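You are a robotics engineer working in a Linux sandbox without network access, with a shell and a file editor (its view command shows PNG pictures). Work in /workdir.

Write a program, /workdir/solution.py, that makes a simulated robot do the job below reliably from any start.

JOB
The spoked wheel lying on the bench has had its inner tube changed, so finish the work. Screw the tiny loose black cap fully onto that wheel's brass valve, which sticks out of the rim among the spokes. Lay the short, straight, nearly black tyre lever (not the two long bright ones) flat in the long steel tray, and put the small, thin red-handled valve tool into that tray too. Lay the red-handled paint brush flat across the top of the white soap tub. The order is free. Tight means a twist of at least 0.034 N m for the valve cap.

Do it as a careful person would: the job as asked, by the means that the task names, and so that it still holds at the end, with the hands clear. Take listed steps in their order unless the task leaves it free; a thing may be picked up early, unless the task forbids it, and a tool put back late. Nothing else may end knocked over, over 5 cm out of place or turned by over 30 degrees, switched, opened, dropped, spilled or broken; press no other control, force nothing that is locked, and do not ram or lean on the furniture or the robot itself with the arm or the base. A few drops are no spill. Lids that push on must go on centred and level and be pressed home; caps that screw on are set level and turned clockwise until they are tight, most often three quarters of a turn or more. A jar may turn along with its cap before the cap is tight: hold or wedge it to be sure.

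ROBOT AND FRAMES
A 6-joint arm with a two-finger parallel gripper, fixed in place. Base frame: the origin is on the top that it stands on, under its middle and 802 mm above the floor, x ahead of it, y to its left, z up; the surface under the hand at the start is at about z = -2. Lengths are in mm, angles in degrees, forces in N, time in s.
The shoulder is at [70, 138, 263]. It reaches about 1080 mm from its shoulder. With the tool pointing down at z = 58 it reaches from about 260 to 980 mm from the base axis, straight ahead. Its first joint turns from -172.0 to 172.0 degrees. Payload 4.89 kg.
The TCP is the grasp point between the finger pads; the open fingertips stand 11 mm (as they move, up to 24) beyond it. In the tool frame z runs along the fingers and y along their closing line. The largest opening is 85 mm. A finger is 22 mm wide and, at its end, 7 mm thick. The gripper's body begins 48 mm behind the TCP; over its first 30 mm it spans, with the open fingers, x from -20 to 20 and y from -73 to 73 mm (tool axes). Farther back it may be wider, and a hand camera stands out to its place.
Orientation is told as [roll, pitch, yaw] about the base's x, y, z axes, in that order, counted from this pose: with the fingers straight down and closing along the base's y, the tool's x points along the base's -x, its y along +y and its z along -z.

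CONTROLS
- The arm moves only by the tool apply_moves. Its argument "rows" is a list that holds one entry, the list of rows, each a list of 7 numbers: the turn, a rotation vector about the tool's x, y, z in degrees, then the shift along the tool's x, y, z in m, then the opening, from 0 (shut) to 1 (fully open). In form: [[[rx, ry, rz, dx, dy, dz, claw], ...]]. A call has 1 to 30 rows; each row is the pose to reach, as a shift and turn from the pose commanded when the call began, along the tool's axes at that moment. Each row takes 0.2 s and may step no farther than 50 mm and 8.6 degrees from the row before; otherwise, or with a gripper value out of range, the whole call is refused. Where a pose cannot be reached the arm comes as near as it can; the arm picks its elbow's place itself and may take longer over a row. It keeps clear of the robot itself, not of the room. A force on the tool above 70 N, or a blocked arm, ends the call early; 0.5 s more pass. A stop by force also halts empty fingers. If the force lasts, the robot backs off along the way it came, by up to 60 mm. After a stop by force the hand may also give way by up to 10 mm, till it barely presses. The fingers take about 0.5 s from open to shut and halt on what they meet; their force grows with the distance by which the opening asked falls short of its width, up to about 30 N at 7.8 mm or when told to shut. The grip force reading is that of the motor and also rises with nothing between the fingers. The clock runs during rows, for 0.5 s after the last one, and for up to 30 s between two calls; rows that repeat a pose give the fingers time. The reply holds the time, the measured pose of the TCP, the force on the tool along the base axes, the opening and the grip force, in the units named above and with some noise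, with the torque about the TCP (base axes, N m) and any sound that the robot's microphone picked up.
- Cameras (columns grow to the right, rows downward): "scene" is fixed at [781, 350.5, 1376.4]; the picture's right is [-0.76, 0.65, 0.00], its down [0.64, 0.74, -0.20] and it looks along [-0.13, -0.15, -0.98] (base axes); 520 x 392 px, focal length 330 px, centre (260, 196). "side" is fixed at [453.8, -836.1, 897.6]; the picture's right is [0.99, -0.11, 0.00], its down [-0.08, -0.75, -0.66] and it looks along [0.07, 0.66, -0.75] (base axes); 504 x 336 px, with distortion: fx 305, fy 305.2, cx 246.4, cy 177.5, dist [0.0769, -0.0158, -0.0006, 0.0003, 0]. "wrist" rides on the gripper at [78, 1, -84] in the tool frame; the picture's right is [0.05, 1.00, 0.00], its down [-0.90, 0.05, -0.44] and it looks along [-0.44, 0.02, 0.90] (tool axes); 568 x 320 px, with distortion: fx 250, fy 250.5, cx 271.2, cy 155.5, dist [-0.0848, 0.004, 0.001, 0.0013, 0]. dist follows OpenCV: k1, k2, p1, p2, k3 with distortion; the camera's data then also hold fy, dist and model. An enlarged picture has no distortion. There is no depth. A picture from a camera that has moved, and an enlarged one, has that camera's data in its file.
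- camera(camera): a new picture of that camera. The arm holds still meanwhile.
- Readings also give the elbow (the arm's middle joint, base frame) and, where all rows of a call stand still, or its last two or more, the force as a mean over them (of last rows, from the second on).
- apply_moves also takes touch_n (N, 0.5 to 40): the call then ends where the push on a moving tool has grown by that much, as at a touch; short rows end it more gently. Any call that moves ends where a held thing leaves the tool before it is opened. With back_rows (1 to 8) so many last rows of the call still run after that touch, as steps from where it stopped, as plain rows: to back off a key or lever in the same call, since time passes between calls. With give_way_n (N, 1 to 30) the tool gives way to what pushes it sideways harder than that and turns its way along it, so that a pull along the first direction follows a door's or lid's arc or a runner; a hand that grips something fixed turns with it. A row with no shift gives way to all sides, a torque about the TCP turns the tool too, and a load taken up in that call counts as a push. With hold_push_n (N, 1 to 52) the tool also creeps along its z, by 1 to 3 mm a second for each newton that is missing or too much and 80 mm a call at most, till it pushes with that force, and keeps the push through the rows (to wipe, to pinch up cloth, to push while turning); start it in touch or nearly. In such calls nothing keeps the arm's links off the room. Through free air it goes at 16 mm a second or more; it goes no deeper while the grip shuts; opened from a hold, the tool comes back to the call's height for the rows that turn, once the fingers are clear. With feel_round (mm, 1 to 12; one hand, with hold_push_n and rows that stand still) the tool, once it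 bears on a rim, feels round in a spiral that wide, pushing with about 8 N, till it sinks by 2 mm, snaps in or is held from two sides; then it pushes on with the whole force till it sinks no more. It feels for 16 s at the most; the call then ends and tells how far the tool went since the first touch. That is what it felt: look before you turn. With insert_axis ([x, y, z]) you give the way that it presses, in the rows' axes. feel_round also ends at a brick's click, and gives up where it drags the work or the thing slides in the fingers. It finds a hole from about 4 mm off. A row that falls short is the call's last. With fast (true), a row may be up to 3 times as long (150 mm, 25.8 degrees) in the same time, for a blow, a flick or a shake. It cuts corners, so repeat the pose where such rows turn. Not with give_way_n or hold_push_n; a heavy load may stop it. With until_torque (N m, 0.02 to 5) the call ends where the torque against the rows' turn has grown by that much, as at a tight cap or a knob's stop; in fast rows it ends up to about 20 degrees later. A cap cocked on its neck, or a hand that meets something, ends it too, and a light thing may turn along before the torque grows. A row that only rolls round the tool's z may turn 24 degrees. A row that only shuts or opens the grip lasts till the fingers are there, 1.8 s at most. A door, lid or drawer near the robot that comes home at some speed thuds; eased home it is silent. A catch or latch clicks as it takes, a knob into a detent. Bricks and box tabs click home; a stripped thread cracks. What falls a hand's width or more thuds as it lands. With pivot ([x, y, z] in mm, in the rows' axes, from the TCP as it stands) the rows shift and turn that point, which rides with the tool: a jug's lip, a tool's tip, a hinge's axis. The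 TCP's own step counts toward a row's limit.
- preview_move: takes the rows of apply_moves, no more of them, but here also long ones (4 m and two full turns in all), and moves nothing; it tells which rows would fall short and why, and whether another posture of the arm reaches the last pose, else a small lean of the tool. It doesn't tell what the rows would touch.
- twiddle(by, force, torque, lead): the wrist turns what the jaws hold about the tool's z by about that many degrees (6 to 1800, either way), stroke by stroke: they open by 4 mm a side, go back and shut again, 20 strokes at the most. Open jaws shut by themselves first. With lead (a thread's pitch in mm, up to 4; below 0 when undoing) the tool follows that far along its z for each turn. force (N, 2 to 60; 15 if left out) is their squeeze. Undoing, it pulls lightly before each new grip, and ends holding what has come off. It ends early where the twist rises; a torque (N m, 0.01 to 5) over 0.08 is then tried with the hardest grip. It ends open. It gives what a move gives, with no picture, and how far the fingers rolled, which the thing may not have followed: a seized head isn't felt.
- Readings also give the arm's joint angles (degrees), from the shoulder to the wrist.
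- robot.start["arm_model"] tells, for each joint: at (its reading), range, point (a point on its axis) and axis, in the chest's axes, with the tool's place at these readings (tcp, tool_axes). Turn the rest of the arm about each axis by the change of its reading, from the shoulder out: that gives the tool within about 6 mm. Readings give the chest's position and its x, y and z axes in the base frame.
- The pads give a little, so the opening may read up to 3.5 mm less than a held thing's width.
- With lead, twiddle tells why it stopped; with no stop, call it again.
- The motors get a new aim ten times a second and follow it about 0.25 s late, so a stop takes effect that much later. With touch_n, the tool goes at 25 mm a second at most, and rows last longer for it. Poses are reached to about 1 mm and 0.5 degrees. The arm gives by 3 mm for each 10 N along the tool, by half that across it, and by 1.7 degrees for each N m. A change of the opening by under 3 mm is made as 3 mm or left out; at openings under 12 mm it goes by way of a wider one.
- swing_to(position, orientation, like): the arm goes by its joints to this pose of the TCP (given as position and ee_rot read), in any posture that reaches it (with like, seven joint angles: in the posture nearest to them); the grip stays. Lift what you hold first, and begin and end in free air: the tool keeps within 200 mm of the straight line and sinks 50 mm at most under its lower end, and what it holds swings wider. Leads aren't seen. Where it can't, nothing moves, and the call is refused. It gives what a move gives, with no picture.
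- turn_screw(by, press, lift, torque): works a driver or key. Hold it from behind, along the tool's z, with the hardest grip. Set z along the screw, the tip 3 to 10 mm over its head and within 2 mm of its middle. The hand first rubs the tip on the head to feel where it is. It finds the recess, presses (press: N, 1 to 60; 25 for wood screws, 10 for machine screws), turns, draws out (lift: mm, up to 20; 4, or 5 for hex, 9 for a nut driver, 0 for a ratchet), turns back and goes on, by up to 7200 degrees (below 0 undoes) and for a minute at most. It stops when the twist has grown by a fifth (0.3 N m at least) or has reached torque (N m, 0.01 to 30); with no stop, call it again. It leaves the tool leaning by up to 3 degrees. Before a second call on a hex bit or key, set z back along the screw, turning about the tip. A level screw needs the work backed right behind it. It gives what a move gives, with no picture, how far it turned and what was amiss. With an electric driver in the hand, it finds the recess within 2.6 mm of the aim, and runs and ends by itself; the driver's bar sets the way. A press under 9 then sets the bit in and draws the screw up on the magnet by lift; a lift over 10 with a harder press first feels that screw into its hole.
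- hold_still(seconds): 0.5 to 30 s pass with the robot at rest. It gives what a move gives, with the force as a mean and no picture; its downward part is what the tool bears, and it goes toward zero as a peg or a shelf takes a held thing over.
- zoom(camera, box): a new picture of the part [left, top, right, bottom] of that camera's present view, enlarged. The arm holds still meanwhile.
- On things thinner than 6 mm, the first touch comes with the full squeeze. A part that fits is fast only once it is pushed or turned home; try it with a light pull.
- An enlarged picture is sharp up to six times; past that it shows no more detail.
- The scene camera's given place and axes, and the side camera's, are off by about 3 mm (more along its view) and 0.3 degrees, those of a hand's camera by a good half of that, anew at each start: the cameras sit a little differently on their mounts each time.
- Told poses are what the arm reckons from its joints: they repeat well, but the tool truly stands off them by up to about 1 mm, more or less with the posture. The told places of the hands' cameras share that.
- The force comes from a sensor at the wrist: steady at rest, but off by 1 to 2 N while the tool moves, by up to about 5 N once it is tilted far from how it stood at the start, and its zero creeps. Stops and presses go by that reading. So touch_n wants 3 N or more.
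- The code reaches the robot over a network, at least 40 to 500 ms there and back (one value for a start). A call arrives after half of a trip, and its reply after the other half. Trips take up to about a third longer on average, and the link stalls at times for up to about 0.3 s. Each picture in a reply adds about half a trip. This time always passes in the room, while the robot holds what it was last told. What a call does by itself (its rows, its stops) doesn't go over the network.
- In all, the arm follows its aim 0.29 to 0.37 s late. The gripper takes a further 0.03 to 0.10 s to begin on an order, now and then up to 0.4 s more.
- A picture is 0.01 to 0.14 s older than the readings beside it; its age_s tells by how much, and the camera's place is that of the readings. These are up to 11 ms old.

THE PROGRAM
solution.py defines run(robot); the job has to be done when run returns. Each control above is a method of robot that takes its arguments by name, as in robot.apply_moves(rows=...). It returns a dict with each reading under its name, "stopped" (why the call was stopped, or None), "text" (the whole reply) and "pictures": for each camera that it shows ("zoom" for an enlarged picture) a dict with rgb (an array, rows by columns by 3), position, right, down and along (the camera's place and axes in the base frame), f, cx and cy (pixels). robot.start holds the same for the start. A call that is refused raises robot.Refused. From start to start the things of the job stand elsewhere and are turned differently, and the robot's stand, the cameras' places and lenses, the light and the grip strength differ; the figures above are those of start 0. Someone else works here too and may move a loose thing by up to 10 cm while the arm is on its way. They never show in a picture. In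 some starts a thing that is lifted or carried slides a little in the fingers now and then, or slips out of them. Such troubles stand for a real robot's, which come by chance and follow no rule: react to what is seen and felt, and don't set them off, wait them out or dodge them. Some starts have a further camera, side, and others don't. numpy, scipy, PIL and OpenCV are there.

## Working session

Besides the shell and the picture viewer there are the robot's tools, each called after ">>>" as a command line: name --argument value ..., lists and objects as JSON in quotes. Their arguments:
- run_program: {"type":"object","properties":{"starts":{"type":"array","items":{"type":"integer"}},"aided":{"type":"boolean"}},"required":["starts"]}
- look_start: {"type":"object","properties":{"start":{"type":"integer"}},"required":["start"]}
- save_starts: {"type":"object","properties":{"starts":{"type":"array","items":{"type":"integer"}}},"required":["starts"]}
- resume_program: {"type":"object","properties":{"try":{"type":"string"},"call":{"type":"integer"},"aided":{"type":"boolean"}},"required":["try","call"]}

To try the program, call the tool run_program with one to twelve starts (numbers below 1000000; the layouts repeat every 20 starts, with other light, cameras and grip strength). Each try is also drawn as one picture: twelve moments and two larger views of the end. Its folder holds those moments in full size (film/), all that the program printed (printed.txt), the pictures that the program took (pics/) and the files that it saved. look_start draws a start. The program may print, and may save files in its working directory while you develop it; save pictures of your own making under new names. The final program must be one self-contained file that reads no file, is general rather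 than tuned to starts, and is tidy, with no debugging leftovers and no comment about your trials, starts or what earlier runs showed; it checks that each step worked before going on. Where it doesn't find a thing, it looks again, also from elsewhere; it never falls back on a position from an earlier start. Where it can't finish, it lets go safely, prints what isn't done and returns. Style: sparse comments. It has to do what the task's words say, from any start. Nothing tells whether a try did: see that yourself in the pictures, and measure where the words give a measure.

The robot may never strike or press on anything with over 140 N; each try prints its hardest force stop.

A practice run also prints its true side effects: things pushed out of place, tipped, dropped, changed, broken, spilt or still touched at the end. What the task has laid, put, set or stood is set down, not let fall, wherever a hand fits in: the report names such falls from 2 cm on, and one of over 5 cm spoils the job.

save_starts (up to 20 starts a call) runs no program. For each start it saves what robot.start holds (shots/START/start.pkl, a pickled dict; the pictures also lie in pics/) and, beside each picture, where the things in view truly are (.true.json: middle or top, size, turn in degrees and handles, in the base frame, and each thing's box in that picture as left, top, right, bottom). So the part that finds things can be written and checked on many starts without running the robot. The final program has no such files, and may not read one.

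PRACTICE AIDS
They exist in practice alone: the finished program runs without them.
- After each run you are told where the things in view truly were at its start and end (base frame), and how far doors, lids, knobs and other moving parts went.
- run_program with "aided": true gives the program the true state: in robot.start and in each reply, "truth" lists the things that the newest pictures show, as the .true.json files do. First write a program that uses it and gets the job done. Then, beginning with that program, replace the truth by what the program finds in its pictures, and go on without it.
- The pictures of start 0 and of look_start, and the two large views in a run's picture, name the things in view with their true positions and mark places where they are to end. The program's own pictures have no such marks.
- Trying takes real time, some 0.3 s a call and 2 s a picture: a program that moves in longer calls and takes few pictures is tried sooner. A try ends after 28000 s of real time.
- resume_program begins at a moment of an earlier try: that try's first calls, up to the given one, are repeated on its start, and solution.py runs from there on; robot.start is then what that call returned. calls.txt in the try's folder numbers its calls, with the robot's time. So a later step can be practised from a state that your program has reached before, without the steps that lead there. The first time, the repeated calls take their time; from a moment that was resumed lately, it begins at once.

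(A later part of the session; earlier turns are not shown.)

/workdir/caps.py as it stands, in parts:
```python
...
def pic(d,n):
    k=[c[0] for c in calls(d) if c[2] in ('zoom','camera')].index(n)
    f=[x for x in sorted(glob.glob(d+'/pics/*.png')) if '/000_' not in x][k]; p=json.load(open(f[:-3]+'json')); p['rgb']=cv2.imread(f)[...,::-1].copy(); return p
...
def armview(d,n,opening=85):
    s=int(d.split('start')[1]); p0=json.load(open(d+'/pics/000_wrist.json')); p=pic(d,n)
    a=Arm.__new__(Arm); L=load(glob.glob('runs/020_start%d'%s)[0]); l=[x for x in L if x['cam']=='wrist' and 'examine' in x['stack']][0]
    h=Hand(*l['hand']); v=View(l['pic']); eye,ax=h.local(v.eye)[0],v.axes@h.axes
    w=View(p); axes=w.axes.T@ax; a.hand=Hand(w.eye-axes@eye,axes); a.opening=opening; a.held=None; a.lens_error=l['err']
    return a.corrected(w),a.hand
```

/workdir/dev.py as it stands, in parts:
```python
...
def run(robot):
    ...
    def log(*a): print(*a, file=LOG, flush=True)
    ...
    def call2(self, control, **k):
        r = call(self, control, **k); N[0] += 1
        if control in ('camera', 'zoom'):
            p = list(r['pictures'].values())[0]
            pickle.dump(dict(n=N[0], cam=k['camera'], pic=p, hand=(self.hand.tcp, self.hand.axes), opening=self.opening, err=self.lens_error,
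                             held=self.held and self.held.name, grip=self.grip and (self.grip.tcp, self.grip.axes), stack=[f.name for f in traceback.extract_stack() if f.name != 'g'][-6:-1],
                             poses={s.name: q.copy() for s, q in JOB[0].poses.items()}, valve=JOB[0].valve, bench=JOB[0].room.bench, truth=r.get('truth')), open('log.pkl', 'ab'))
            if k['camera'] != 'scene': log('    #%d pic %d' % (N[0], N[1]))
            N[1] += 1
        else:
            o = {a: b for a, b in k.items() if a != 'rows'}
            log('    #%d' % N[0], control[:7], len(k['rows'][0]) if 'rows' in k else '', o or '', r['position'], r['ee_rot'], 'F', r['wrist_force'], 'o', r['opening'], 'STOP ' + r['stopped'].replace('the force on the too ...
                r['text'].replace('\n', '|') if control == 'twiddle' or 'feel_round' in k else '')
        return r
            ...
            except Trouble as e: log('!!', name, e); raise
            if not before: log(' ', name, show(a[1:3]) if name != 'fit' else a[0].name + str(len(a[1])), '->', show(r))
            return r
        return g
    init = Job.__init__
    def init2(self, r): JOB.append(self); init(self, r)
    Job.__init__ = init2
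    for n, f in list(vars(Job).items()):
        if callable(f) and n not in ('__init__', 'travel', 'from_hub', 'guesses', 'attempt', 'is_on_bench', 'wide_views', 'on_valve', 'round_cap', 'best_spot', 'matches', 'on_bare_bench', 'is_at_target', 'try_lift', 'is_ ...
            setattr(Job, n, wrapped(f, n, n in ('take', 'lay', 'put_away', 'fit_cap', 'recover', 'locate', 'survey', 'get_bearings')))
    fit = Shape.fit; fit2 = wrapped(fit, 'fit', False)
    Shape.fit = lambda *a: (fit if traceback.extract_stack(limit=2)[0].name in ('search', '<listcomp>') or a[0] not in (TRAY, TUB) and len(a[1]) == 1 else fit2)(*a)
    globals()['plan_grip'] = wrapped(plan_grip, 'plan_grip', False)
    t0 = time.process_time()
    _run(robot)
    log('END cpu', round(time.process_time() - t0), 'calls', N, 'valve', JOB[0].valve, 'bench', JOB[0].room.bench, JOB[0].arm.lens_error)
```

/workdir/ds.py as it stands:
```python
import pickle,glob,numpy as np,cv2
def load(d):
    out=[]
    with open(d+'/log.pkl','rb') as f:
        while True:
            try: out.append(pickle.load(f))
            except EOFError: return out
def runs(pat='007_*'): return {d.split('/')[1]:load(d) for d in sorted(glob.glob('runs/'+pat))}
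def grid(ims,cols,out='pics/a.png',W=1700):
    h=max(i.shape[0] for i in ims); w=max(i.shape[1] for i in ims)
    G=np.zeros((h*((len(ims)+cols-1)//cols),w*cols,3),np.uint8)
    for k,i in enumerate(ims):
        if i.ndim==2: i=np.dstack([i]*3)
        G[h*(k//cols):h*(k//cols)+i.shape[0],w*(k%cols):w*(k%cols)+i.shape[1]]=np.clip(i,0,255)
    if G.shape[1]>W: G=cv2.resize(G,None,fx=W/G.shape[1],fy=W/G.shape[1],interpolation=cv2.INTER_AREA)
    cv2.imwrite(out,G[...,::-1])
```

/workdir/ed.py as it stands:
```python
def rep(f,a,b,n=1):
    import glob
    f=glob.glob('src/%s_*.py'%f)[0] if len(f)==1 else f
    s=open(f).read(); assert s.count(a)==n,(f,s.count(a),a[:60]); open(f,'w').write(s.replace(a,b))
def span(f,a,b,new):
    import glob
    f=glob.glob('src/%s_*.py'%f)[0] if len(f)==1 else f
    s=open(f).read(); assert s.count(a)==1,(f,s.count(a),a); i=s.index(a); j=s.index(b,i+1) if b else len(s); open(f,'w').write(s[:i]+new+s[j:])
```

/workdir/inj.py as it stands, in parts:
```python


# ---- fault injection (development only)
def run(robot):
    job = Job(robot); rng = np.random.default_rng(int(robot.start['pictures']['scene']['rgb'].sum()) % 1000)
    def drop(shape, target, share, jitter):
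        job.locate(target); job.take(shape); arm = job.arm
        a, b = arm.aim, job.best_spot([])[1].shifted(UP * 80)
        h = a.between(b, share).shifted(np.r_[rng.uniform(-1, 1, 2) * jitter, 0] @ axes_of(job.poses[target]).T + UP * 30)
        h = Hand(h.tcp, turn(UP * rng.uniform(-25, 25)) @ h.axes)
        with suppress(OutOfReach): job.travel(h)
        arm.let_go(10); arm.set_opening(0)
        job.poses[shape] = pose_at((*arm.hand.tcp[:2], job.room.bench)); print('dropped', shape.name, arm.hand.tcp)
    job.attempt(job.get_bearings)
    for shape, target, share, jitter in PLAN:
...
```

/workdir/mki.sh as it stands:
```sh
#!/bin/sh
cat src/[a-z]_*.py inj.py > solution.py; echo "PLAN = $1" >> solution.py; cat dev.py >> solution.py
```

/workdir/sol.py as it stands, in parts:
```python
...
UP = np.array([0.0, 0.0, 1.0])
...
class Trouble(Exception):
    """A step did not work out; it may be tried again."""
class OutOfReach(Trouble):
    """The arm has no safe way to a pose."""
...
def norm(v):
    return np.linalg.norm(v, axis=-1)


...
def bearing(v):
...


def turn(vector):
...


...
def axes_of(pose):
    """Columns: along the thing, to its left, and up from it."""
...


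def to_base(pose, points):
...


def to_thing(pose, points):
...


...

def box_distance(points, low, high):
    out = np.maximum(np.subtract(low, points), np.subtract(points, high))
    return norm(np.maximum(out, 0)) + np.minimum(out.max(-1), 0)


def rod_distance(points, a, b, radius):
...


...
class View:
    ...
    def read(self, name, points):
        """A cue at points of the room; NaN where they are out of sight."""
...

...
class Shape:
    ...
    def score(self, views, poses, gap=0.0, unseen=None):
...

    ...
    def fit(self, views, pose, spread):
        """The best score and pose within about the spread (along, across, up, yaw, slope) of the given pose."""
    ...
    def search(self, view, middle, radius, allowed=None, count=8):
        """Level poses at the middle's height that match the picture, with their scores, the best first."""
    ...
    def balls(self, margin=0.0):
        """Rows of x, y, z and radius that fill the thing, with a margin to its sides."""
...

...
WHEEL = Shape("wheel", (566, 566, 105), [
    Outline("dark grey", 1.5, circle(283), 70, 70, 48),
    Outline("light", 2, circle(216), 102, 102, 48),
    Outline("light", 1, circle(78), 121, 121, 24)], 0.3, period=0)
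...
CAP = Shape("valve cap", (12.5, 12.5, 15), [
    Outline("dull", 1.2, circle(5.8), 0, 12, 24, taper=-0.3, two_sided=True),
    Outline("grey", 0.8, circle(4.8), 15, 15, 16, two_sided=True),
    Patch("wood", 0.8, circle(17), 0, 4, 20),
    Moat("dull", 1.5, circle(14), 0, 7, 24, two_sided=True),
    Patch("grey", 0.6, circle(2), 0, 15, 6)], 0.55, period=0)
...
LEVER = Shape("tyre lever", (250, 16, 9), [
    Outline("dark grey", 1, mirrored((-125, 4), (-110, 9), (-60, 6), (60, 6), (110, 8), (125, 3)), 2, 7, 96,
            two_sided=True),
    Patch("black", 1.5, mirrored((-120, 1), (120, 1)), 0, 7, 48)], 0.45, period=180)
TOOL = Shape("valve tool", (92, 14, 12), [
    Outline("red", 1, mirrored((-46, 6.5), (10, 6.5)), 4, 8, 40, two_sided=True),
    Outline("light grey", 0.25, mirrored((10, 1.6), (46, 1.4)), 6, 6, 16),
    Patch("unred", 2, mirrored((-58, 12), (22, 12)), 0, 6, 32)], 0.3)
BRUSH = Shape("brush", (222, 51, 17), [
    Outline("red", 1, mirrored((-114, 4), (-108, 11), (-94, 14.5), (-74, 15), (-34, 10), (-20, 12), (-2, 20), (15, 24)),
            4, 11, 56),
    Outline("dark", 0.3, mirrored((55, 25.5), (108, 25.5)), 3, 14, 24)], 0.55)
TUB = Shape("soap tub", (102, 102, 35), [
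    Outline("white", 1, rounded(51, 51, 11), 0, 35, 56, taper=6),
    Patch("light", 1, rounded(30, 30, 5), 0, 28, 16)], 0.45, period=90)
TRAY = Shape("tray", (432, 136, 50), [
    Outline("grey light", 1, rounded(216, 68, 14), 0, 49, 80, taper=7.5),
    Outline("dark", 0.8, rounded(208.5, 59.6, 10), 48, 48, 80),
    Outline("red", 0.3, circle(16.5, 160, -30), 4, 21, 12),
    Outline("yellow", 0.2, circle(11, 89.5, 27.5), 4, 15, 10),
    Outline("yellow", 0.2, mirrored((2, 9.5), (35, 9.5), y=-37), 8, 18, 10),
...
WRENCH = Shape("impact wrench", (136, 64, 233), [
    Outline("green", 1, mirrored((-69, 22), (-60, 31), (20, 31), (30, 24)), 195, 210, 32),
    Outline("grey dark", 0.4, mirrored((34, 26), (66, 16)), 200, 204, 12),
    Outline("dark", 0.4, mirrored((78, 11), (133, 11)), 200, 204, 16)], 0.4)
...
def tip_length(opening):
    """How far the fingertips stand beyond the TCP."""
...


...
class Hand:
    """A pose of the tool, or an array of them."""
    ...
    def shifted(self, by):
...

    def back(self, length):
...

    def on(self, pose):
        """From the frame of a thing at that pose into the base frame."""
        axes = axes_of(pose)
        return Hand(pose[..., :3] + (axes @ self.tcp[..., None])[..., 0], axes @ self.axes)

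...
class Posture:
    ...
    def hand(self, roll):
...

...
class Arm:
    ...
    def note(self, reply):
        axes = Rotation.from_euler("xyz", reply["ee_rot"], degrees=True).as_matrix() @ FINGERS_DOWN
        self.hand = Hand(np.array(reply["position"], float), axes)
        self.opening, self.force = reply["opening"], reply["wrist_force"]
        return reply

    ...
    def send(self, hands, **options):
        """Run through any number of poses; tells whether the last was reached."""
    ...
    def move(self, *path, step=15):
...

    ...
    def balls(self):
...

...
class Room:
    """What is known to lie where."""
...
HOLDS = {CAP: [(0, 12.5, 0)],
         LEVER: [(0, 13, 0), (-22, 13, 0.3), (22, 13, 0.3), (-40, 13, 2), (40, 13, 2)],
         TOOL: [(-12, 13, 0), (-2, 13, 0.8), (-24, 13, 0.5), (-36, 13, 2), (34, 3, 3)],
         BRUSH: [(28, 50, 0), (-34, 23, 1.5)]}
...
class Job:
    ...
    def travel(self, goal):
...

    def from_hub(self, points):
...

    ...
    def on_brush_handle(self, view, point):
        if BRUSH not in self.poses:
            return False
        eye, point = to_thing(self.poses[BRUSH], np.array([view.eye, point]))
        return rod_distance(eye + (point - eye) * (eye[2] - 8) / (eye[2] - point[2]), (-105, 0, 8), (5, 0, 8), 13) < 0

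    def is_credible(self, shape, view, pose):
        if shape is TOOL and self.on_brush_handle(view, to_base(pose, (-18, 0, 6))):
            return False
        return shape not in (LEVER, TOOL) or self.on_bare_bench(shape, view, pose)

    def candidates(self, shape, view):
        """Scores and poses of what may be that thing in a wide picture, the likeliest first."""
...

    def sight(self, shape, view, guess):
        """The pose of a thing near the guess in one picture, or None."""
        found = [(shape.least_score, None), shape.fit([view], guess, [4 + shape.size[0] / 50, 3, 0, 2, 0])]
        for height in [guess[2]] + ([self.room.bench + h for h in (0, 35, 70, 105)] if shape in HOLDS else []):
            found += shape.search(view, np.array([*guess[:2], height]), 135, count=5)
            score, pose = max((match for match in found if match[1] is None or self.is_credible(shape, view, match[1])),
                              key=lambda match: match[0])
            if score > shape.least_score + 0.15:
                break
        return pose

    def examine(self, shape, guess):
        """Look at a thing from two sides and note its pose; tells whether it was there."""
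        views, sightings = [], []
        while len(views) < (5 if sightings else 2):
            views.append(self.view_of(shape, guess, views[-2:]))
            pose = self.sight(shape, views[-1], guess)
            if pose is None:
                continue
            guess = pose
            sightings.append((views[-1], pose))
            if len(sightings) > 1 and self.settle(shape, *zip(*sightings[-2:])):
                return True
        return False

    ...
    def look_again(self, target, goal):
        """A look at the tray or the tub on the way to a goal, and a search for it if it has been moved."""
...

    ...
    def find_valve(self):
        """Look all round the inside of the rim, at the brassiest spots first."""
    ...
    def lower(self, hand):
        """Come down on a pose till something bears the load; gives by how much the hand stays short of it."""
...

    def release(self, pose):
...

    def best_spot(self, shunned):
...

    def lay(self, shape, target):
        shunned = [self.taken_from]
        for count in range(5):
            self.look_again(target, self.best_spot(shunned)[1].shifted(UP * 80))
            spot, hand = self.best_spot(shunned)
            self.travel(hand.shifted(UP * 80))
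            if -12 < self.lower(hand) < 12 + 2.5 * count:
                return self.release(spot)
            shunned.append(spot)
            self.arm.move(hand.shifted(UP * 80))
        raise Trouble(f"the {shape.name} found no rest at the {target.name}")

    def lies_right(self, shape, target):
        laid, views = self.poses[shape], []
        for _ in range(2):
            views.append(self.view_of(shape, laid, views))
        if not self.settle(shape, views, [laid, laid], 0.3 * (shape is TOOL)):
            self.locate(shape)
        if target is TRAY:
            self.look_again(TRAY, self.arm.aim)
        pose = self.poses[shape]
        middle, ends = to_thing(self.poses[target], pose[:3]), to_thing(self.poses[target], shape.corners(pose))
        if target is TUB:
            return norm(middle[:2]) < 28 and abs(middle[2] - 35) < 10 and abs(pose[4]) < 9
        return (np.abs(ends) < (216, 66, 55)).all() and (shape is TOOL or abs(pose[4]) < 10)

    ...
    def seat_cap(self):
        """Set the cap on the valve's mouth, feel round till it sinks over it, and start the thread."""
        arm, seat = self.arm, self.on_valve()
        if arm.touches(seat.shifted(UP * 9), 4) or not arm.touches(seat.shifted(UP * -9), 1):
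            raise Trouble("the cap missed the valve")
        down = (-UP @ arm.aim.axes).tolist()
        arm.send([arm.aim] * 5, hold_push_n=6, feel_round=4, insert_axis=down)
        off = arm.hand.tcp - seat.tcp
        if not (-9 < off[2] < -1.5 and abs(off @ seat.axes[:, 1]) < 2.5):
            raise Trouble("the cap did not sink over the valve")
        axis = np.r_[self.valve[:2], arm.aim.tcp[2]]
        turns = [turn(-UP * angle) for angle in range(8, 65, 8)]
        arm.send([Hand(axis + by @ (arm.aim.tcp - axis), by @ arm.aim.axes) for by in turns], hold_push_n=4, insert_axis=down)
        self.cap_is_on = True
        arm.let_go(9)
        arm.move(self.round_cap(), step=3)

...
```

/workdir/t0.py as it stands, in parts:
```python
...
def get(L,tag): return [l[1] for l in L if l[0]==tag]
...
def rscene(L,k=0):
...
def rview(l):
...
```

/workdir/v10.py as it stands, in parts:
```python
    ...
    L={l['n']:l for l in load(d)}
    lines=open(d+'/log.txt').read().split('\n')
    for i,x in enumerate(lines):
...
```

View /workdir/pics/a.png

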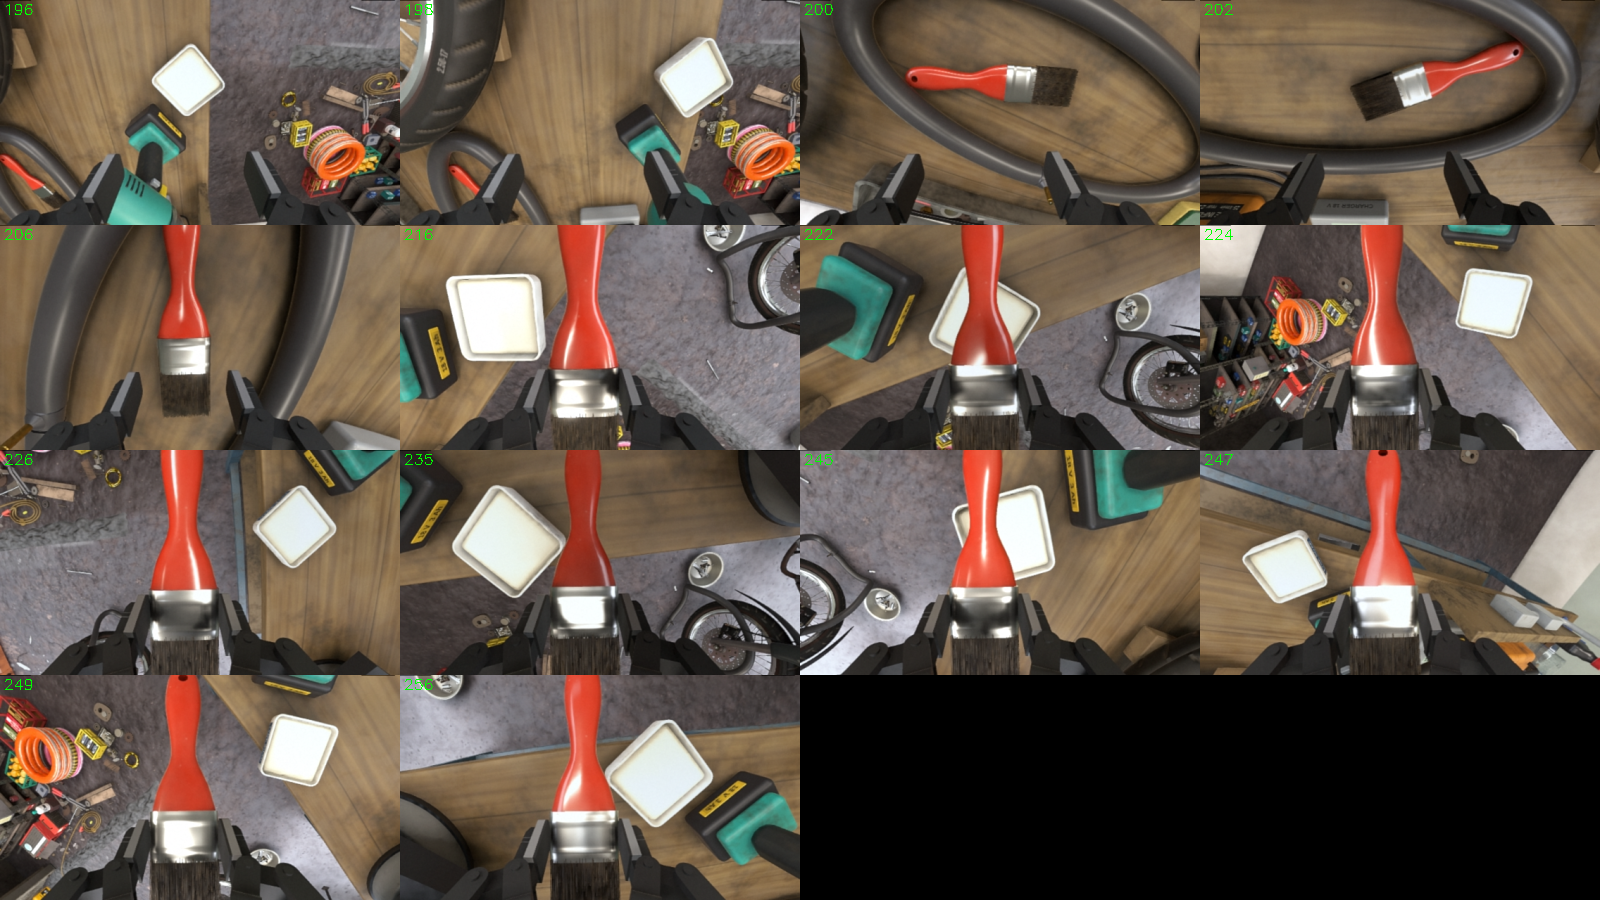

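```bash
cd /workdir && cat > v16.py <<'E'
from caps import *
import re
def slid(shape,view,hand,grip):
    axes=hand.axes@grip.axes.T; pad=grip.back(6-tip_length(shape.size[1])).tcp
    at=hand.tcp+axes@(pad-grip.tcp); yaw=bearing(axes[:,0]); s0=np.degrees(np.arcsin(axes[2,0]))
    S,U=[a.ravel() for a in np.meshgrid(np.arange(-24,25,1.),np.arange(-12,13,1.5))]
    P=np.c_[np.zeros((len(S),3)),yaw+0*S,S+s0]; P[:,:3]=at-(axes_of(P)@(pad+np.c_[U,0*U,0*U])[...,None])[...,0]
    sc=shape.score([view],P); b=sc.argmax(); return '%+3.0f/%+3.0f %.2f(%.2f)'%(S[b],U[b],sc[b],sc[(S==0)].max())
d='runs/019_start115'; l=[x for x in load('runs/020_start115') if x['held']=='brush'][0]
for n in (216,226,235,245,256):
    v,h=armview(d,n,50.7); print(n,slid(BRUSH,v,h,Hand(*l['grip'])))
for d in sorted(glob.glob('runs/01[1247]_*')+glob.glob('runs/020_*')):
    L=load(d); T=open(d+'/log.txt').read(); o=d[5:].replace('start','')
    for sh in (LEVER,BRUSH):
      for l in [x for x in L if x['held']==sh.name and x['cam']=='wrist'][:1]:
        m=re.search(r'#%d pic.*?(?:lower [^\n]*-> ([-\d.]+)|!!)'%l['n'],T,re.S)
        g=Hand(*l['grip']); v=rview({**l,'held':None})
        o+=' | %s x%+.0f %s low %s'%(sh.name[-5],g.axes[0,0],slid(sh,v,Hand(*l['hand']),g),m and m[1])
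    print(o)
E
python v16.py
```

```text
216 +15/ +2 0.74(0.51)
226 +12/ +3 0.50(0.41)
235 +24/ -2 0.46(0.39)
245 +24/ +4 0.61(0.42)
256 +24/ +2 0.52(0.39)
011_43 | l x-1  -3/ +6 0.56(0.51) low -2.19 | b x+1  +9/ -6 0.34(0.23) low 11.86
011_44 | l x-1  -1/ +0 0.59(0.58) low 2.49 | b x-1  +1/ +2 0.56(0.56) low 0.61
011_47 | l x-1  -4/ -8 0.46(0.42) low 1.57
011_48 | l x+1  +4/ -3 0.49(0.49) low -3.67 | b x+1  -9/ +6 0.48(0.42) low 6.87
011_49 | l x-1  +1/-10 0.60(0.57) low 2.97
011_57 | l x-1  -4/-12 0.63(0.60) low -3.65 | b x-1  +1/ +3 0.55(0.55) low 0.83
011_60 | l x-1 -24/+12 -0.03(-0.79) low 4.38 | b x+1  +4/ +2 0.50(0.44) low 0.98
011_61 | l x-1  -3/ -3 0.40(0.30) low 20.27 | b x+1  -7/ +3 0.49(0.43) low 5.36
012_63 | l x-1  -3/ +2 0.56(0.53) low -4.12 | b x-1  +1/ +2 0.75(0.72) low 13.47
012_67 | l x-1  -2/ -8 0.57(0.53) low 1.72
012_69 | l x-1  -2/ -3 0.53(0.50) low 2.43 | b x+1  -8/ +2 0.54(0.51) low 2.50
012_75 | l x-1  -9/ +3 0.53(0.52) low 0.36
012_77 | l x-1  +1/ -4 0.52(0.52) low -2.63
012_80 | l x-1 -24/-12 -0.12(-0.50) low 2.75
014_65 | l x-1  -3/ +2 0.53(0.50) low 1.53 | b x-1  +0/ +2 0.52(0.52) low -0.10
014_66 | l x-1  -1/-10 0.50(0.49) low 0.74 | b x+1  -8/ +8 0.45(0.40) low -0.30
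014_70 | l x-1  +1/-12 0.52(0.52) low 1.21 | b x-1  +0/ +2 0.53(0.53) low 0.30
014_95 | l x-1 -12/ +8 0.49(0.45) low -0.53 | b x+1  +0/ -6 0.49(0.49) low 2.30
017_71 | l x-1  -8/ -2 0.55(0.48) low 1.69 | b x+1  -4/ +2 0.42(0.35) low 8.90
017_72 | l x-1 -12/ -2 0.64(0.47) low 2.31 | b x-1  +1/ -2 0.55(0.55) low 1.00
017_73 | l x-1  -2/ -8 0.55(0.55) low 2.52 | b x+1 -11/ +2 0.50(0.39) low 8.04
017_74 | l x-1 -10/ -3 0.54(0.51) low 6.25 | b x-1  +3/ -3 0.62(0.61) low -0.50
020_108 | l x+1  -4/ +6 0.53(0.52) low -1.74 | b x+1  +4/ +2 0.49(0.44) low 8.80
020_109 | l x-1  -2/ +0 0.54(0.48) low 2.29 | b x+1 -19/ +9 0.49(0.43) low -1.60
020_115 | l x-1  -3/ -8 0.55(0.54) low 0.91 | b x-1 +14/ -3 0.70(0.48) low 10.20
```

```bash
cd /workdir && cp sol.py sol_old.py && python - <<'E'
from ed import *
rep('d','''    def on(self, pose):
''','''    def turned(self, pivot, vector):
        return Hand(pivot + turn(vector) @ (self.tcp - pivot), turn(vector) @ self.axes)

    def on(self, pose):
''')
rep('d','self.opening, self.force = reply["opening"], reply["wrist_force"]','self.opening, self.force, self.torque = reply["opening"], reply["wrist_force"], np.array(reply["wrist_torque"])')
span('f','        axis = np.r_[self.valve[:2], arm.aim.tcp[2]]','        self.cap_is_on = True','''        arm.send([arm.aim.turned(self.valve, -UP * angle) for angle in range(8, 65, 8)], hold_push_n=4, insert_axis=down)
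''')
span('f','    def sight(self, shape, view, guess):','    def examine(','''    def sight(self, shape, view, guess):
        """The pose of a thing near the guess in one picture, or None. Another height has to fit clearly better."""
        to_beat, pose = shape.least_score, None
        found = [shape.fit([view], guess, [4 + shape.size[0] / 50, 3, 0, 2, 0])]
        for height in [guess[2]] + ([self.room.bench + h for h in (0, 35, 70, 105)] if shape in HOLDS else []):
            found += shape.search(view, np.array([*guess[:2], height]), 135, count=5)
            for score, match in sorted(found, key=lambda match: -match[0]):
                if score > to_beat and self.is_credible(shape, view, match):
                    to_beat, pose = score + 0.12, match
            if to_beat > shape.least_score + 0.27:
                break
        return pose

''')
rep('f','''    def is_credible(self, shape, view, pose):
''','''    def along_tray_wall(self, view, points):
        if TRAY not in self.poses:
            return False
        eye, points = to_thing(self.poses[TRAY], view.eye), to_thing(self.poses[TRAY], points)
        along, aside, _ = np.abs(at_height(eye, points, 25)).T
        return ((along < 230) & (abs(aside - 61) < 17)).mean() > 0.5

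    def is_credible(self, shape, view, pose):
        if shape is LEVER and self.along_tray_wall(view, to_base(pose, shape.balls()[:, :3])):
            return False
''')
rep('f','rod_distance(eye + (point - eye) * (eye[2] - 8) / (eye[2] - point[2]), (-105','rod_distance(at_height(eye, point, 8), (-105')
rep('a','''def box_distance(''','''def at_height(eye, points, height):
    """Where the lines of sight to the points pass that height."""
    return eye + (points - eye) * (eye[2] - height) / (eye[2] - points[..., 2:])


def box_distance(''')
span('f','    def lay(self, shape, target):','    def lies_right','''    def try_spot(self, shunned):
        spot, hand = self.best_spot(shunned)
        self.travel(hand.shifted(UP * 80))
        return spot, self.lower(hand)

    def allow_for_sag(self, spot, short):
        """The brush has tipped in the fingers and met one rim of the tub early; the torque tells which."""
        arm, pressing = self.arm, self.arm.torque
        arm.move(arm.aim.shifted(UP * 70))
        rim = -50 if (pressing - arm.torque) @ axes_of(spot)[:, 1] > -0.02 else 62
        pads = arm.grip.back(6 - tip_length(arm.held_width)).tcp
        arm.grip = arm.grip.turned(pads, [0, np.clip(np.degrees(short / (pads[0] - rim)), -25, 25), 0])

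    def lay(self, shape, target):
        shunned = [self.taken_from]
        for count in range(5):
            self.look_again(target, self.best_spot(shunned)[1].shifted(UP * 80))
            spot, short = self.try_spot(shunned)
            if shape is BRUSH and 5 < short < 45:
                self.allow_for_sag(spot, short)
                spot, short = self.try_spot(shunned)
            if -12 < short < 12 + 2.5 * count:
                return self.release(spot)
            shunned.append(spot)
            self.arm.move(self.arm.aim.shifted(UP * (80 - short)))
        raise Trouble(f"the {shape.name} found no rest at the {target.name}")

''')
rep('dev.py',"'o', r['opening'],","'T', r['wrist_torque'], 'o', r['opening'],")
rep('dev.py',"'on_brush_handle')","'on_brush_handle', 'along_tray_wall', 'try_spot')")
E
cat > v17.py <<'E'
from t0 import *
import sol_old,sys,re
S={s.name:s for s in (WHEEL,CAP,LEVER,TOOL,BRUSH,TUB,TRAY,WRENCH)}
sol_old.HOLDS=HOLDS; sol_old.TOOL=TOOL; sol_old.LEVER=LEVER
class Old(Job): sight=sol_old.Job.sight; is_credible=sol_old.Job.is_credible
tot={}
for d in sorted(glob.glob('runs/01[24567]_*')+glob.glob('runs/020_*'))[int(sys.argv[1])::2]:
    L=load(d); T=open(d+'/log.txt').read()
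    for i,l in enumerate(L):
        m=re.search(r'#%d pic \d+\n  still_there \((.*)\) -> True'%l['n'],T)
        if not m: continue
        sh=S[m[1]]; true=l['poses'][sh.name]
        ex=list(re.finditer(r'examine \(%s, \[(.*)\]\) -> True'%sh.name,T[:m.start()]))[-1]; g=np.array(ex[1].split(),float)
        for e in L[i-2:i]:
            v=rview(e); r=[]
            for C in (Old,Job):
                j=C.__new__(C); j.room=Room(); j.poses=j.room.poses; j.room.bench=e['bench']; j.poses.update({S[k]:p for k,p in e['poses'].items()})
                p=j.sight(sh,v,g)
                r.append('none' if p is None else 'off' if norm(at_height(v.eye,p[:3],true[2])-true[:3])>12 else 'z' if abs(p[2]-true[2])>18 else 'ok')
            tot[sh.name,*r]=tot.get((sh.name,*r),0)+1
            if r[1]!='ok' and r[0]!=r[1]: print(d,e['n'],sh.name,r,g,true)
print(sorted(tot.items()))
E
python v17.py 0 > o0.txt 2>&1 & python v17.py 1 > o1.txt 2>&1; wait; cat o0.txt o1.txt
```

```text
runs/015_start11 60 tyre lever ['off', 'none'] [965.5 245.3  -1.5   0.    0. ] [937.9 270.7   3.1  48.1   6.5]
runs/015_start13 66 tyre lever ['off', 'none'] [992.7 -21.5  -4.3   0.    0. ] [1000.2    4.8   11.1   35.1   -4.1]
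runs/015_start13 124 tyre lever ['ok', 'off'] [1003.2    2.7   12.3   35.    -3. ] [1084.8  149.8   17.2   29.1   -0.2]
runs/015_start13 205 tyre lever ['off', 'none'] [998.6   2.4  16.9  34.9  -1.5] [985.4  95.1  30.   29.8   5. ]
runs/016_start18 211 brush ['ok', 'z'] [376.8 214.2  -5.    0.    0. ] [416.9 199.2  14.8 340.6 -14.1]
runs/016_start18 213 brush ['ok', 'z'] [376.8 214.2  -5.    0.    0. ] [416.9 199.2  14.8 340.6 -14.1]
[(('brush', 'ok', 'ok'), 48), (('brush', 'ok', 'z'), 2), (('brush', 'z', 'z'), 2), (('tyre lever', 'off', 'none'), 3), (('tyre lever', 'off', 'off'), 4), (('tyre lever', 'ok', 'off'), 1), (('tyre lever', 'ok', 'ok'), 30), (('valve cap', 'ok', 'ok'), 18), (('valve tool', 'off', 'off'), 1), (('valve tool', 'ok', 'ok'), 70), (('valve tool', 'z', 'z'), 1)]
runs/017_start74 41 tyre lever ['z', 'off'] [434.8 350.3   0.4  88.1   0. ] [463.8 344.2 112.7  88.   -0.9]
[(('brush', 'ok', 'ok'), 60), (('tyre lever', 'off', 'off'), 3), (('tyre lever', 'ok', 'ok'), 26), (('tyre lever', 'z', 'off'), 1), (('tyre lever', 'z', 'ok'), 1), (('tyre lever', 'z', 'z'), 1), (('valve cap', 'ok', 'ok'), 16), (('valve tool', 'off', 'off'), 1), (('valve tool', 'ok', 'ok'), 37), (('valve tool', 'z', 'z'), 2)]
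```

```bash
cd /workdir && python - <<'E'
from ed import *
span('f','    def along_tray_wall(','        if shape is TOOL and self.on_brush_handle','''    def along_tray_wall(self, view, points):
        if TRAY not in self.poses:
            return False
        eye, points = to_thing(self.poses[TRAY], view.eye), to_thing(self.poses[TRAY], points)
        along, aside, _ = np.abs(at_height(eye, points, 25)).T
        return ((along < 230) & (abs(aside - 61) < 17)).mean() > 0.5

    def under_wheel(self, view, points):
        level = self.poses[WHEEL][2] + 55
        return ((points[:, 2] < level) & (self.from_hub(at_height(view.eye, points, level)) < 283)).mean() > 0.4

    def is_credible(self, shape, view, pose):
        points = to_base(pose, shape.balls()[:, :3])
        if shape is LEVER and (self.along_tray_wall(view, points) or self.under_wheel(view, points)):
            return False
''')
rep('dev.py',"'along_tray_wall',","'along_tray_wall', 'under_wheel',")
E
python v15.py | cut -c1-110; python v17.py 0 > o0.txt 2>&1 & python v17.py 1 > o1.txt 2>&1; wait; cat o0.txt o1.txt | grep -o "(('tyre[^)]*), [0-9]*)" | tr '\n' ' '
cat > v18.py <<'E'
from t0 import *
import sys
S={s.name:s for s in (WHEEL,CAP,LEVER,TOOL,BRUSH,TUB,TRAY,WRENCH)}
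for d in sorted(glob.glob('runs/01[12478]_*')+glob.glob('runs/020_*'))[int(sys.argv[1])::2]:
    L=load(d); e=L[10]; j=Job.__new__(Job); j.room=Room(); j.poses=j.room.poses; j.poses.update({S[k]:p for k,p in e['poses'].items()})
    v=j.scene=rscene(L); c=j.candidates(LEVER,v)
    tried=[]; val=L[-1]['valve']
    def travel(h):
        tried.append(h.tcp)
        if norm((h.tcp-val)[:2])<40: raise KeyError
        raise OutOfReach()
    j.travel=travel
    try: j.find_valve()
    except KeyError: pass
    print(d.split('start')[1],' '.join('%.2f@z%.0f'%(s,p[2]) for s,p in c[:2]),'valve#%d %.0f'%(len(tried),norm((tried[-1]-val)[:2])),end=' | ')
E
echo; python v18.py 0 > o0.txt 2>&1 & python v18.py 1 > o1.txt 2>&1; wait; cat o0.txt o1.txt
```

```text
true [451.3 128.   99.   92.   -3. ] guess [451.2 117.2  97.1  92.    0. ]
39 true 0.59 ['0.54', '0.00'] sight [453.  119.7  97.1  89.6   0. ] 0.58
41 true 0.81 ['0.76', '0.00'] sight [452.5 127.3  97.1  93.4   0. ] 0.80
43 true 0.21 ['0.36', '-0.13'] sight None 0.00
45 true 0.57 ['0.47', '-0.03'] sight [449.4 135.   97.1  90.6   0. ] 0.58
51 true 0.00 ['0.36', '0.00'] sight [427.6 284.7  -8.9  74.8   0. ] 0.50
53 true 0.00 ['0.36', '0.00'] sight [426.8 302.2  -8.9  70.4   0. ] 0.50
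(('tyre lever', 'off', 'none'), 3) (('tyre lever', 'off', 'off'), 4) (('tyre lever', 'ok', 'off'), 1) (('tyre lever', 'ok', 'ok'), 30) (('tyre lever', 'off', 'off'), 3) (('tyre lever', 'ok', 'ok'), 26) (('tyre lever', 'z', 'ok'), 1) (('tyre lever', 'z', 'z'), 2) 
43 0.68@z101 0.46@z101 valve#1 15 | 47 0.68@z101 0.38@z101 valve#1 12 | 49 0.82@z101 0.32@z101 valve#1 6 | 60 0.65@z101 0.40@z101 valve#1 2 | 63 0.68@z101 0.39@z101 valve#1 14 | 69 0.65@z101 0.39@z101 valve#1 13 | 77 0.68@z101 0.36@z101 valve#1 8 | 65 0.64@z101 0.39@z101 valve#3 16 | 70 0.73@z101 0.48@z101 valve#1 8 | 71 0.67@z101 0.42@z101 valve#1 21 | 73 0.70@z101 0.55@z101 valve#1 6 | 4 0.70@z101 0.38@z101 valve#1 13 | 108 0.69@z101 0.32@z101 valve#1 23 | 115 0.65@z101 0.39@z101 valve#1 7 | 44 0.65@z101 0.44@z101 valve#1 4 | 48 0.71@z101 0.41@z101 valve#1 5 | 57 0.69@z101 0.38@z101 valve#1 28 | 61 0.71@z101 0.47@z101 valve#1 5 | 67 0.59@z101 0.32@z101 valve#1 6 | 75 0.78@z101 0.40@z101 valve#1 5 | 80 0.66@z101 0.38@z101 valve#1 9 | 66 0.71@z101 0.43@z101 valve#1 13 | 95 0.72@z101 0.39@z101 valve#1 11 | 72 0.78@z101 0.29@z101 valve#1 3 | 74 0.65@z101 0.47@z-5 valve#1 3 | 6 0.74@z101 0.44@z101 valve#1 12 | 109 0.66@z101 0.39@z101 valve#7 6 | 
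```

```bash
cd /workdir && ./mki.sh "[(BRUSH,TUB,None,0)]"
```

```text
(no output)
```

>>> run_program --starts '[115,63,73]' --aided true

```text
start 115: the program ran to its end; ended at 156 s after 74 calls; force stops 0; side effects: none; picture: runs/021_start115/film.png
truly, at the start (base frame, mm): worn tyre lever middle [607.0, -53.0, 106.0], turned 43.0 degrees; steel tray top [1000.0, 49.0, -5.0], turned -137.0 degrees; rear wheel middle [460.0, -188.0, 66.0], turned 43.0 degrees; red valve tool middle [705.0, -73.0, -3.0], turned 61.0 degrees; long steel tray middle [1000.0, 49.0, 16.0], turned -137.0 degrees; soap brush middle [752.0, 194.0, 0.0], turned 64.0 degrees; tyre soap tub middle [242.0, 341.0, 9.0], turned 171.0 degrees; cordless impact wrench middle [374.0, 375.0, 135.0], turned 79.0 degrees; impact socket middle [392.0, 473.0, 194.0], turned to -0.0 degrees (shut 0.0, open 360.0); third length of the rear tyre bead middle [424.0, 42.0, 90.0], turned to -0.0 degrees (shut 0.0, open 85.0); second length of the rear tyre bead middle [515.0, 38.0, 90.0], turned to -0.0 degrees (shut 0.0, open 85.0); battery pack middle [372.0, 365.0, 18.0], turned 79.0 degrees; fourth length of the rear tyre bead middle [339.0, 11.0, 90.0], turned to -0.0 degrees (shut 0.0, open 85.0); first length of the rear tyre bead middle [597.0, 0.0, 90.0], turned to -0.0 degrees (shut 0.0, open 85.0); battery pack middle [618.0, 527.0, 64.0], turned 43.0 degrees
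truly, at the end (base frame, mm): worn tyre lever middle [607.0, -53.0, 106.0], turned 43.0 degrees; steel tray top [1000.0, 49.0, -5.0], turned -137.0 degrees; rear wheel middle [460.0, -188.0, 66.0], turned 43.0 degrees; red valve tool middle [705.0, -73.0, -3.0], turned 61.0 degrees; long steel tray middle [1000.0, 49.0, 16.0], turned -137.0 degrees; soap brush middle [242.0, 345.0, 34.0], turned -99.0 degrees; tyre soap tub middle [242.0, 341.0, 9.0], turned 171.0 degrees; cordless impact wrench middle [374.0, 375.0, 135.0], turned 79.0 degrees; impact socket middle [392.0, 473.0, 194.0], turned to -0.0 degrees (shut 0.0, open 360.0); battery pack middle [372.0, 365.0, 18.0], turned 79.0 degrees; fourth length of the rear tyre bead middle [339.0, 11.0, 90.0], turned to -0.0 degrees (shut 0.0, open 85.0); third length of the rear tyre bead middle [424.0, 42.0, 90.0], turned to -0.0 degrees (shut 0.0, open 85.0); battery pack middle [618.0, 527.0, 64.0], turned 43.0 degrees; battery charger middle [635.0, 509.0, 14.0], turned 43.0 degrees
truly, parts that move: impact socket turns from 0 (shut) to 360 (open) degrees: -0 at the start, -0 to -0 on the way, -0 at the end; third length of the rear tyre bead turns from 0 (shut) to 85 (open) degrees: -0 at the start, -0 to -0 on the way, -0 at the end; second length of the rear tyre bead turns from 0 (shut) to 85 (open) degrees: -0 at the start, -0 to -0 on the way, -0 at the end; fourth length of the rear tyre bead turns from 0 (shut) to 85 (open) degrees: -0 at the start, -0 to -0 on the way, -0 at the end; first length of the rear tyre bead turns from 0 (shut) to 85 (open) degrees: -0 at the start, -0 to -0 on the way, -0 at the end; ninth length of the rear tyre bead turns from 0 (shut) to 85 (open) degrees: -0 at the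 start, -0 to -0 on the way, -0 at the end; eighth length of the rear tyre bead turns from 0 (shut) to 85 (open) degrees: -0 at the start, -0 to -0 on the way, -0 at the end; tenth length of the rear tyre bead turns from 0 (shut) to 85 (open) degrees: -0 at the start, -0 to -0 on the way, -0 at the end
brush None True

start 63: the program ran to its end; ended at 214 s after 84 calls; force stops 0; side effects: none; picture: runs/021_start63/film.png
truly, at the start (base frame, mm): worn tyre lever middle [605.0, -16.0, 104.0], turned 46.0 degrees; steel tray top [1019.0, 188.0, -5.0], turned 45.0 degrees; rear wheel middle [466.0, -160.0, 64.0], turned 46.0 degrees; red valve tool middle [785.0, -142.0, -3.0], turned 76.0 degrees; long steel tray middle [1019.0, 188.0, 16.0], turned 45.0 degrees; soap brush middle [938.0, 505.0, 0.0], turned -175.0 degrees; tyre soap tub middle [303.0, 198.0, 8.0], turned 170.0 degrees; sprocket nut middle [467.0, -199.0, 116.0], turned 46.0 degrees; sprocket nut middle [427.0, -161.0, 116.0], turned 46.0 degrees; ninth length of the rear tyre bead middle [342.0, -357.0, 87.0], turned to -0.0 degrees (shut 0.0, open 85.0); rear sprocket middle [466.0, -160.0, 109.0], turned 46.0 degrees; tenth length of the rear tyre bead middle [426.0, -389.0, 87.0], turned to -0.0 degrees (shut 0.0, open 85.0); sprocket nut middle [505.0, -159.0, 116.0], turned 46.0 degrees; sprocket nut middle [466.0, -121.0, 116.0], turned 46.0 degrees; eighth length of the rear tyre bead middle [276.0, -294.0, 87.0], turned to -0.0 degrees (shut 0.0, open 85.0); eleventh length of the rear tyre bead middle [517.0, -387.0, 87.0], turned to -0.0 degrees (shut 0.0, open 85.0)
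truly, at the end (base frame, mm): worn tyre lever middle [605.0, -16.0, 104.0], turned 46.0 degrees; steel tray top [1019.0, 188.0, -5.0], turned 45.0 degrees; rear wheel middle [466.0, -160.0, 64.0], turned 46.0 degrees; red valve tool middle [785.0, -142.0, -3.0], turned 76.0 degrees; long steel tray middle [1019.0, 188.0, 16.0], turned 45.0 degrees; soap brush middle [297.0, 198.0, 33.0], turned -10.0 degrees; tyre soap tub middle [303.0, 198.0, 8.0], turned 170.0 degrees; third length of the rear tyre bead middle [416.0, 67.0, 87.0], turned to -0.0 degrees (shut 0.0, open 85.0); fourth length of the rear tyre bead middle [333.0, 30.0, 87.0], turned to -0.0 degrees (shut 0.0, open 85.0); cordless impact wrench middle [383.0, 358.0, 135.0], turned 64.0 degrees; second length of the rear tyre bead middle [507.0, 69.0, 87.0], turned to -0.0 degrees (shut 0.0, open 85.0); battery pack middle [378.0, 350.0, 18.0], turned 64.0 degrees; fifth length of the rear tyre bead middle [270.0, -36.0, 87.0], turned to -0.0 degrees (shut 0.0, open 85.0); first length of the rear tyre bead middle [591.0, 36.0, 87.0], turned to -0.0 degrees (shut 0.0, open 85.0); impact socket middle [427.0, 449.0, 193.0], turned to 0.0 degrees (shut 0.0, open 360.0); sixth length of the rear tyre bead middle [237.0, -120.0, 87.0], turned to -0.0 degrees (shut 0.0, open 85.0)
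truly, parts that move: ninth length of the rear tyre bead turns from 0 (shut) to 85 (open) degrees: -0 at the start, -0 to -0 on the way, -0 at the end; tenth length of the rear tyre bead turns from 0 (shut) to 85 (open) degrees: -0 at the start, -0 to -0 on the way, -0 at the end; eighth length of the rear tyre bead turns from 0 (shut) to 85 (open) degrees: -0 at the start, -0 to -0 on the way, -0 at the end; eleventh length of the rear tyre bead turns from 0 (shut) to 85 (open) degrees: -0 at the start, -0 to -0 on the way, -0 at the end; seventh length of the rear tyre bead turns from 0 (shut) to 85 (open) degrees: -0 at the start, -0 to -0 on the way, -0 at the end; thirteenth length of the rear tyre bead turns from 0 (shut) to 85 (open) degrees: -0 at the start, -0 to -0 on the way, -0 at the end; twelfth length of the rear tyre bead turns from 0 (shut) to 85 (open) degrees: -0 at the start, -0 to -0 on the way, -0 at the end; fourteenth length of the rear tyre bead turns from 0 (shut) to 85 (open) degrees: -0 at the start, -0 to -0 on the way, -0 at the end
Trouble: the fingers did not get down beside the brush.
brush None True

start 73: the program ran to its end; ended at 141 s after 69 calls; force stops 0; side effects: none; picture: runs/021_start73/film.png
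truly, at the start (base frame, mm): worn tyre lever middle [627.0, -39.0, 110.0], turned 39.0 degrees; steel tray top [1042.0, 58.0, -1.0], turned -151.0 degrees; rear wheel middle [470.0, -165.0, 70.0], turned 39.0 degrees; red valve tool middle [821.0, -228.0, 1.0], turned -115.0 degrees; long steel tray middle [1042.0, 58.0, 20.0], turned -151.0 degrees; soap brush middle [769.0, 240.0, 4.0], turned -117.0 degrees; tyre soap tub middle [400.0, 292.0, 13.0], turned -54.0 degrees; cordless impact wrench middle [528.0, 355.0, 139.0], turned 75.0 degrees; impact socket middle [555.0, 452.0, 198.0], turned to -0.0 degrees (shut 0.0, open 360.0); battery pack middle [526.0, 345.0, 22.0], turned 75.0 degrees; third length of the rear tyre bead middle [449.0, 66.0, 93.0], turned to -0.0 degrees (shut 0.0, open 85.0); second length of the rear tyre bead middle [540.0, 57.0, 93.0], turned to -0.0 degrees (shut 0.0, open 85.0); fourth length of the rear tyre bead middle [362.0, 41.0, 93.0], turned to -0.0 degrees (shut 0.0, open 85.0); first length of the rear tyre bead middle [619.0, 13.0, 93.0], turned to -0.0 degrees (shut 0.0, open 85.0); battery pack middle [674.0, 538.0, 68.0], turned 39.0 degrees; battery charger middle [690.0, 519.0, 18.0], turned 39.0 degrees
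truly, at the end (base frame, mm): worn tyre lever middle [627.0, -39.0, 110.0], turned 39.0 degrees; steel tray top [1042.0, 58.0, -1.0], turned -151.0 degrees; rear wheel middle [470.0, -165.0, 70.0], turned 39.0 degrees; red valve tool middle [821.0, -228.0, 1.0], turned -115.0 degrees; long steel tray middle [1042.0, 58.0, 20.0], turned -151.0 degrees; soap brush middle [404.0, 284.0, 38.0], turned 126.0 degrees; tyre soap tub middle [400.0, 292.0, 13.0], turned -54.0 degrees; third length of the rear tyre bead middle [449.0, 66.0, 93.0], turned to -0.0 degrees (shut 0.0, open 85.0); fourth length of the rear tyre bead middle [362.0, 41.0, 93.0], turned to -0.0 degrees (shut 0.0, open 85.0); cordless impact wrench middle [528.0, 355.0, 139.0], turned 75.0 degrees; second length of the rear tyre bead middle [540.0, 57.0, 93.0], turned to -0.0 degrees (shut 0.0, open 85.0); fifth length of the rear tyre bead middle [292.0, -16.0, 93.0], turned to -0.0 degrees (shut 0.0, open 85.0); battery pack middle [526.0, 345.0, 22.0], turned 75.0 degrees; impact socket middle [555.0, 452.0, 198.0], turned to -0.0 degrees (shut 0.0, open 360.0); first length of the rear tyre bead middle [619.0, 13.0, 93.0], turned to -0.0 degrees (shut 0.0, open 85.0); sixth length of the rear tyre bead middle [248.0, -96.0, 93.0], turned to -0.0 degrees (shut 0.0, open 85.0)
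truly, parts that move: impact socket turns from 0 (shut) to 360 (open) degrees: -0 at the start, -0 to -0 on the way, -0 at the end; third length of the rear tyre bead turns from 0 (shut) to 85 (open) degrees: -0 at the start, -0 to -0 on the way, -0 at the end; second length of the rear tyre bead turns from 0 (shut) to 85 (open) degrees: -0 at the start, -0 to -0 on the way, -0 at the end; fourth length of the rear tyre bead turns from 0 (shut) to 85 (open) degrees: -0 at the start, -0 to -0 on the way, -0 at the end; first length of the rear tyre bead turns from 0 (shut) to 85 (open) degrees: -0 at the start, -0 to -0 on the way, -0 at the end; ninth length of the rear tyre bead turns from 0 (shut) to 85 (open) degrees: -0 at the start, -0 to -0 on the way, -0 at the end; eighth length of the rear tyre bead turns from 0 (shut) to 85 (open) degrees: -0 at the start, -0 to -0 on the way, -0 at the end; tenth length of the rear tyre bead turns from 0 (shut) to 85 (open) degrees: -0 at the start, -0 to -0 on the way, -0 at the end
brush None True
```

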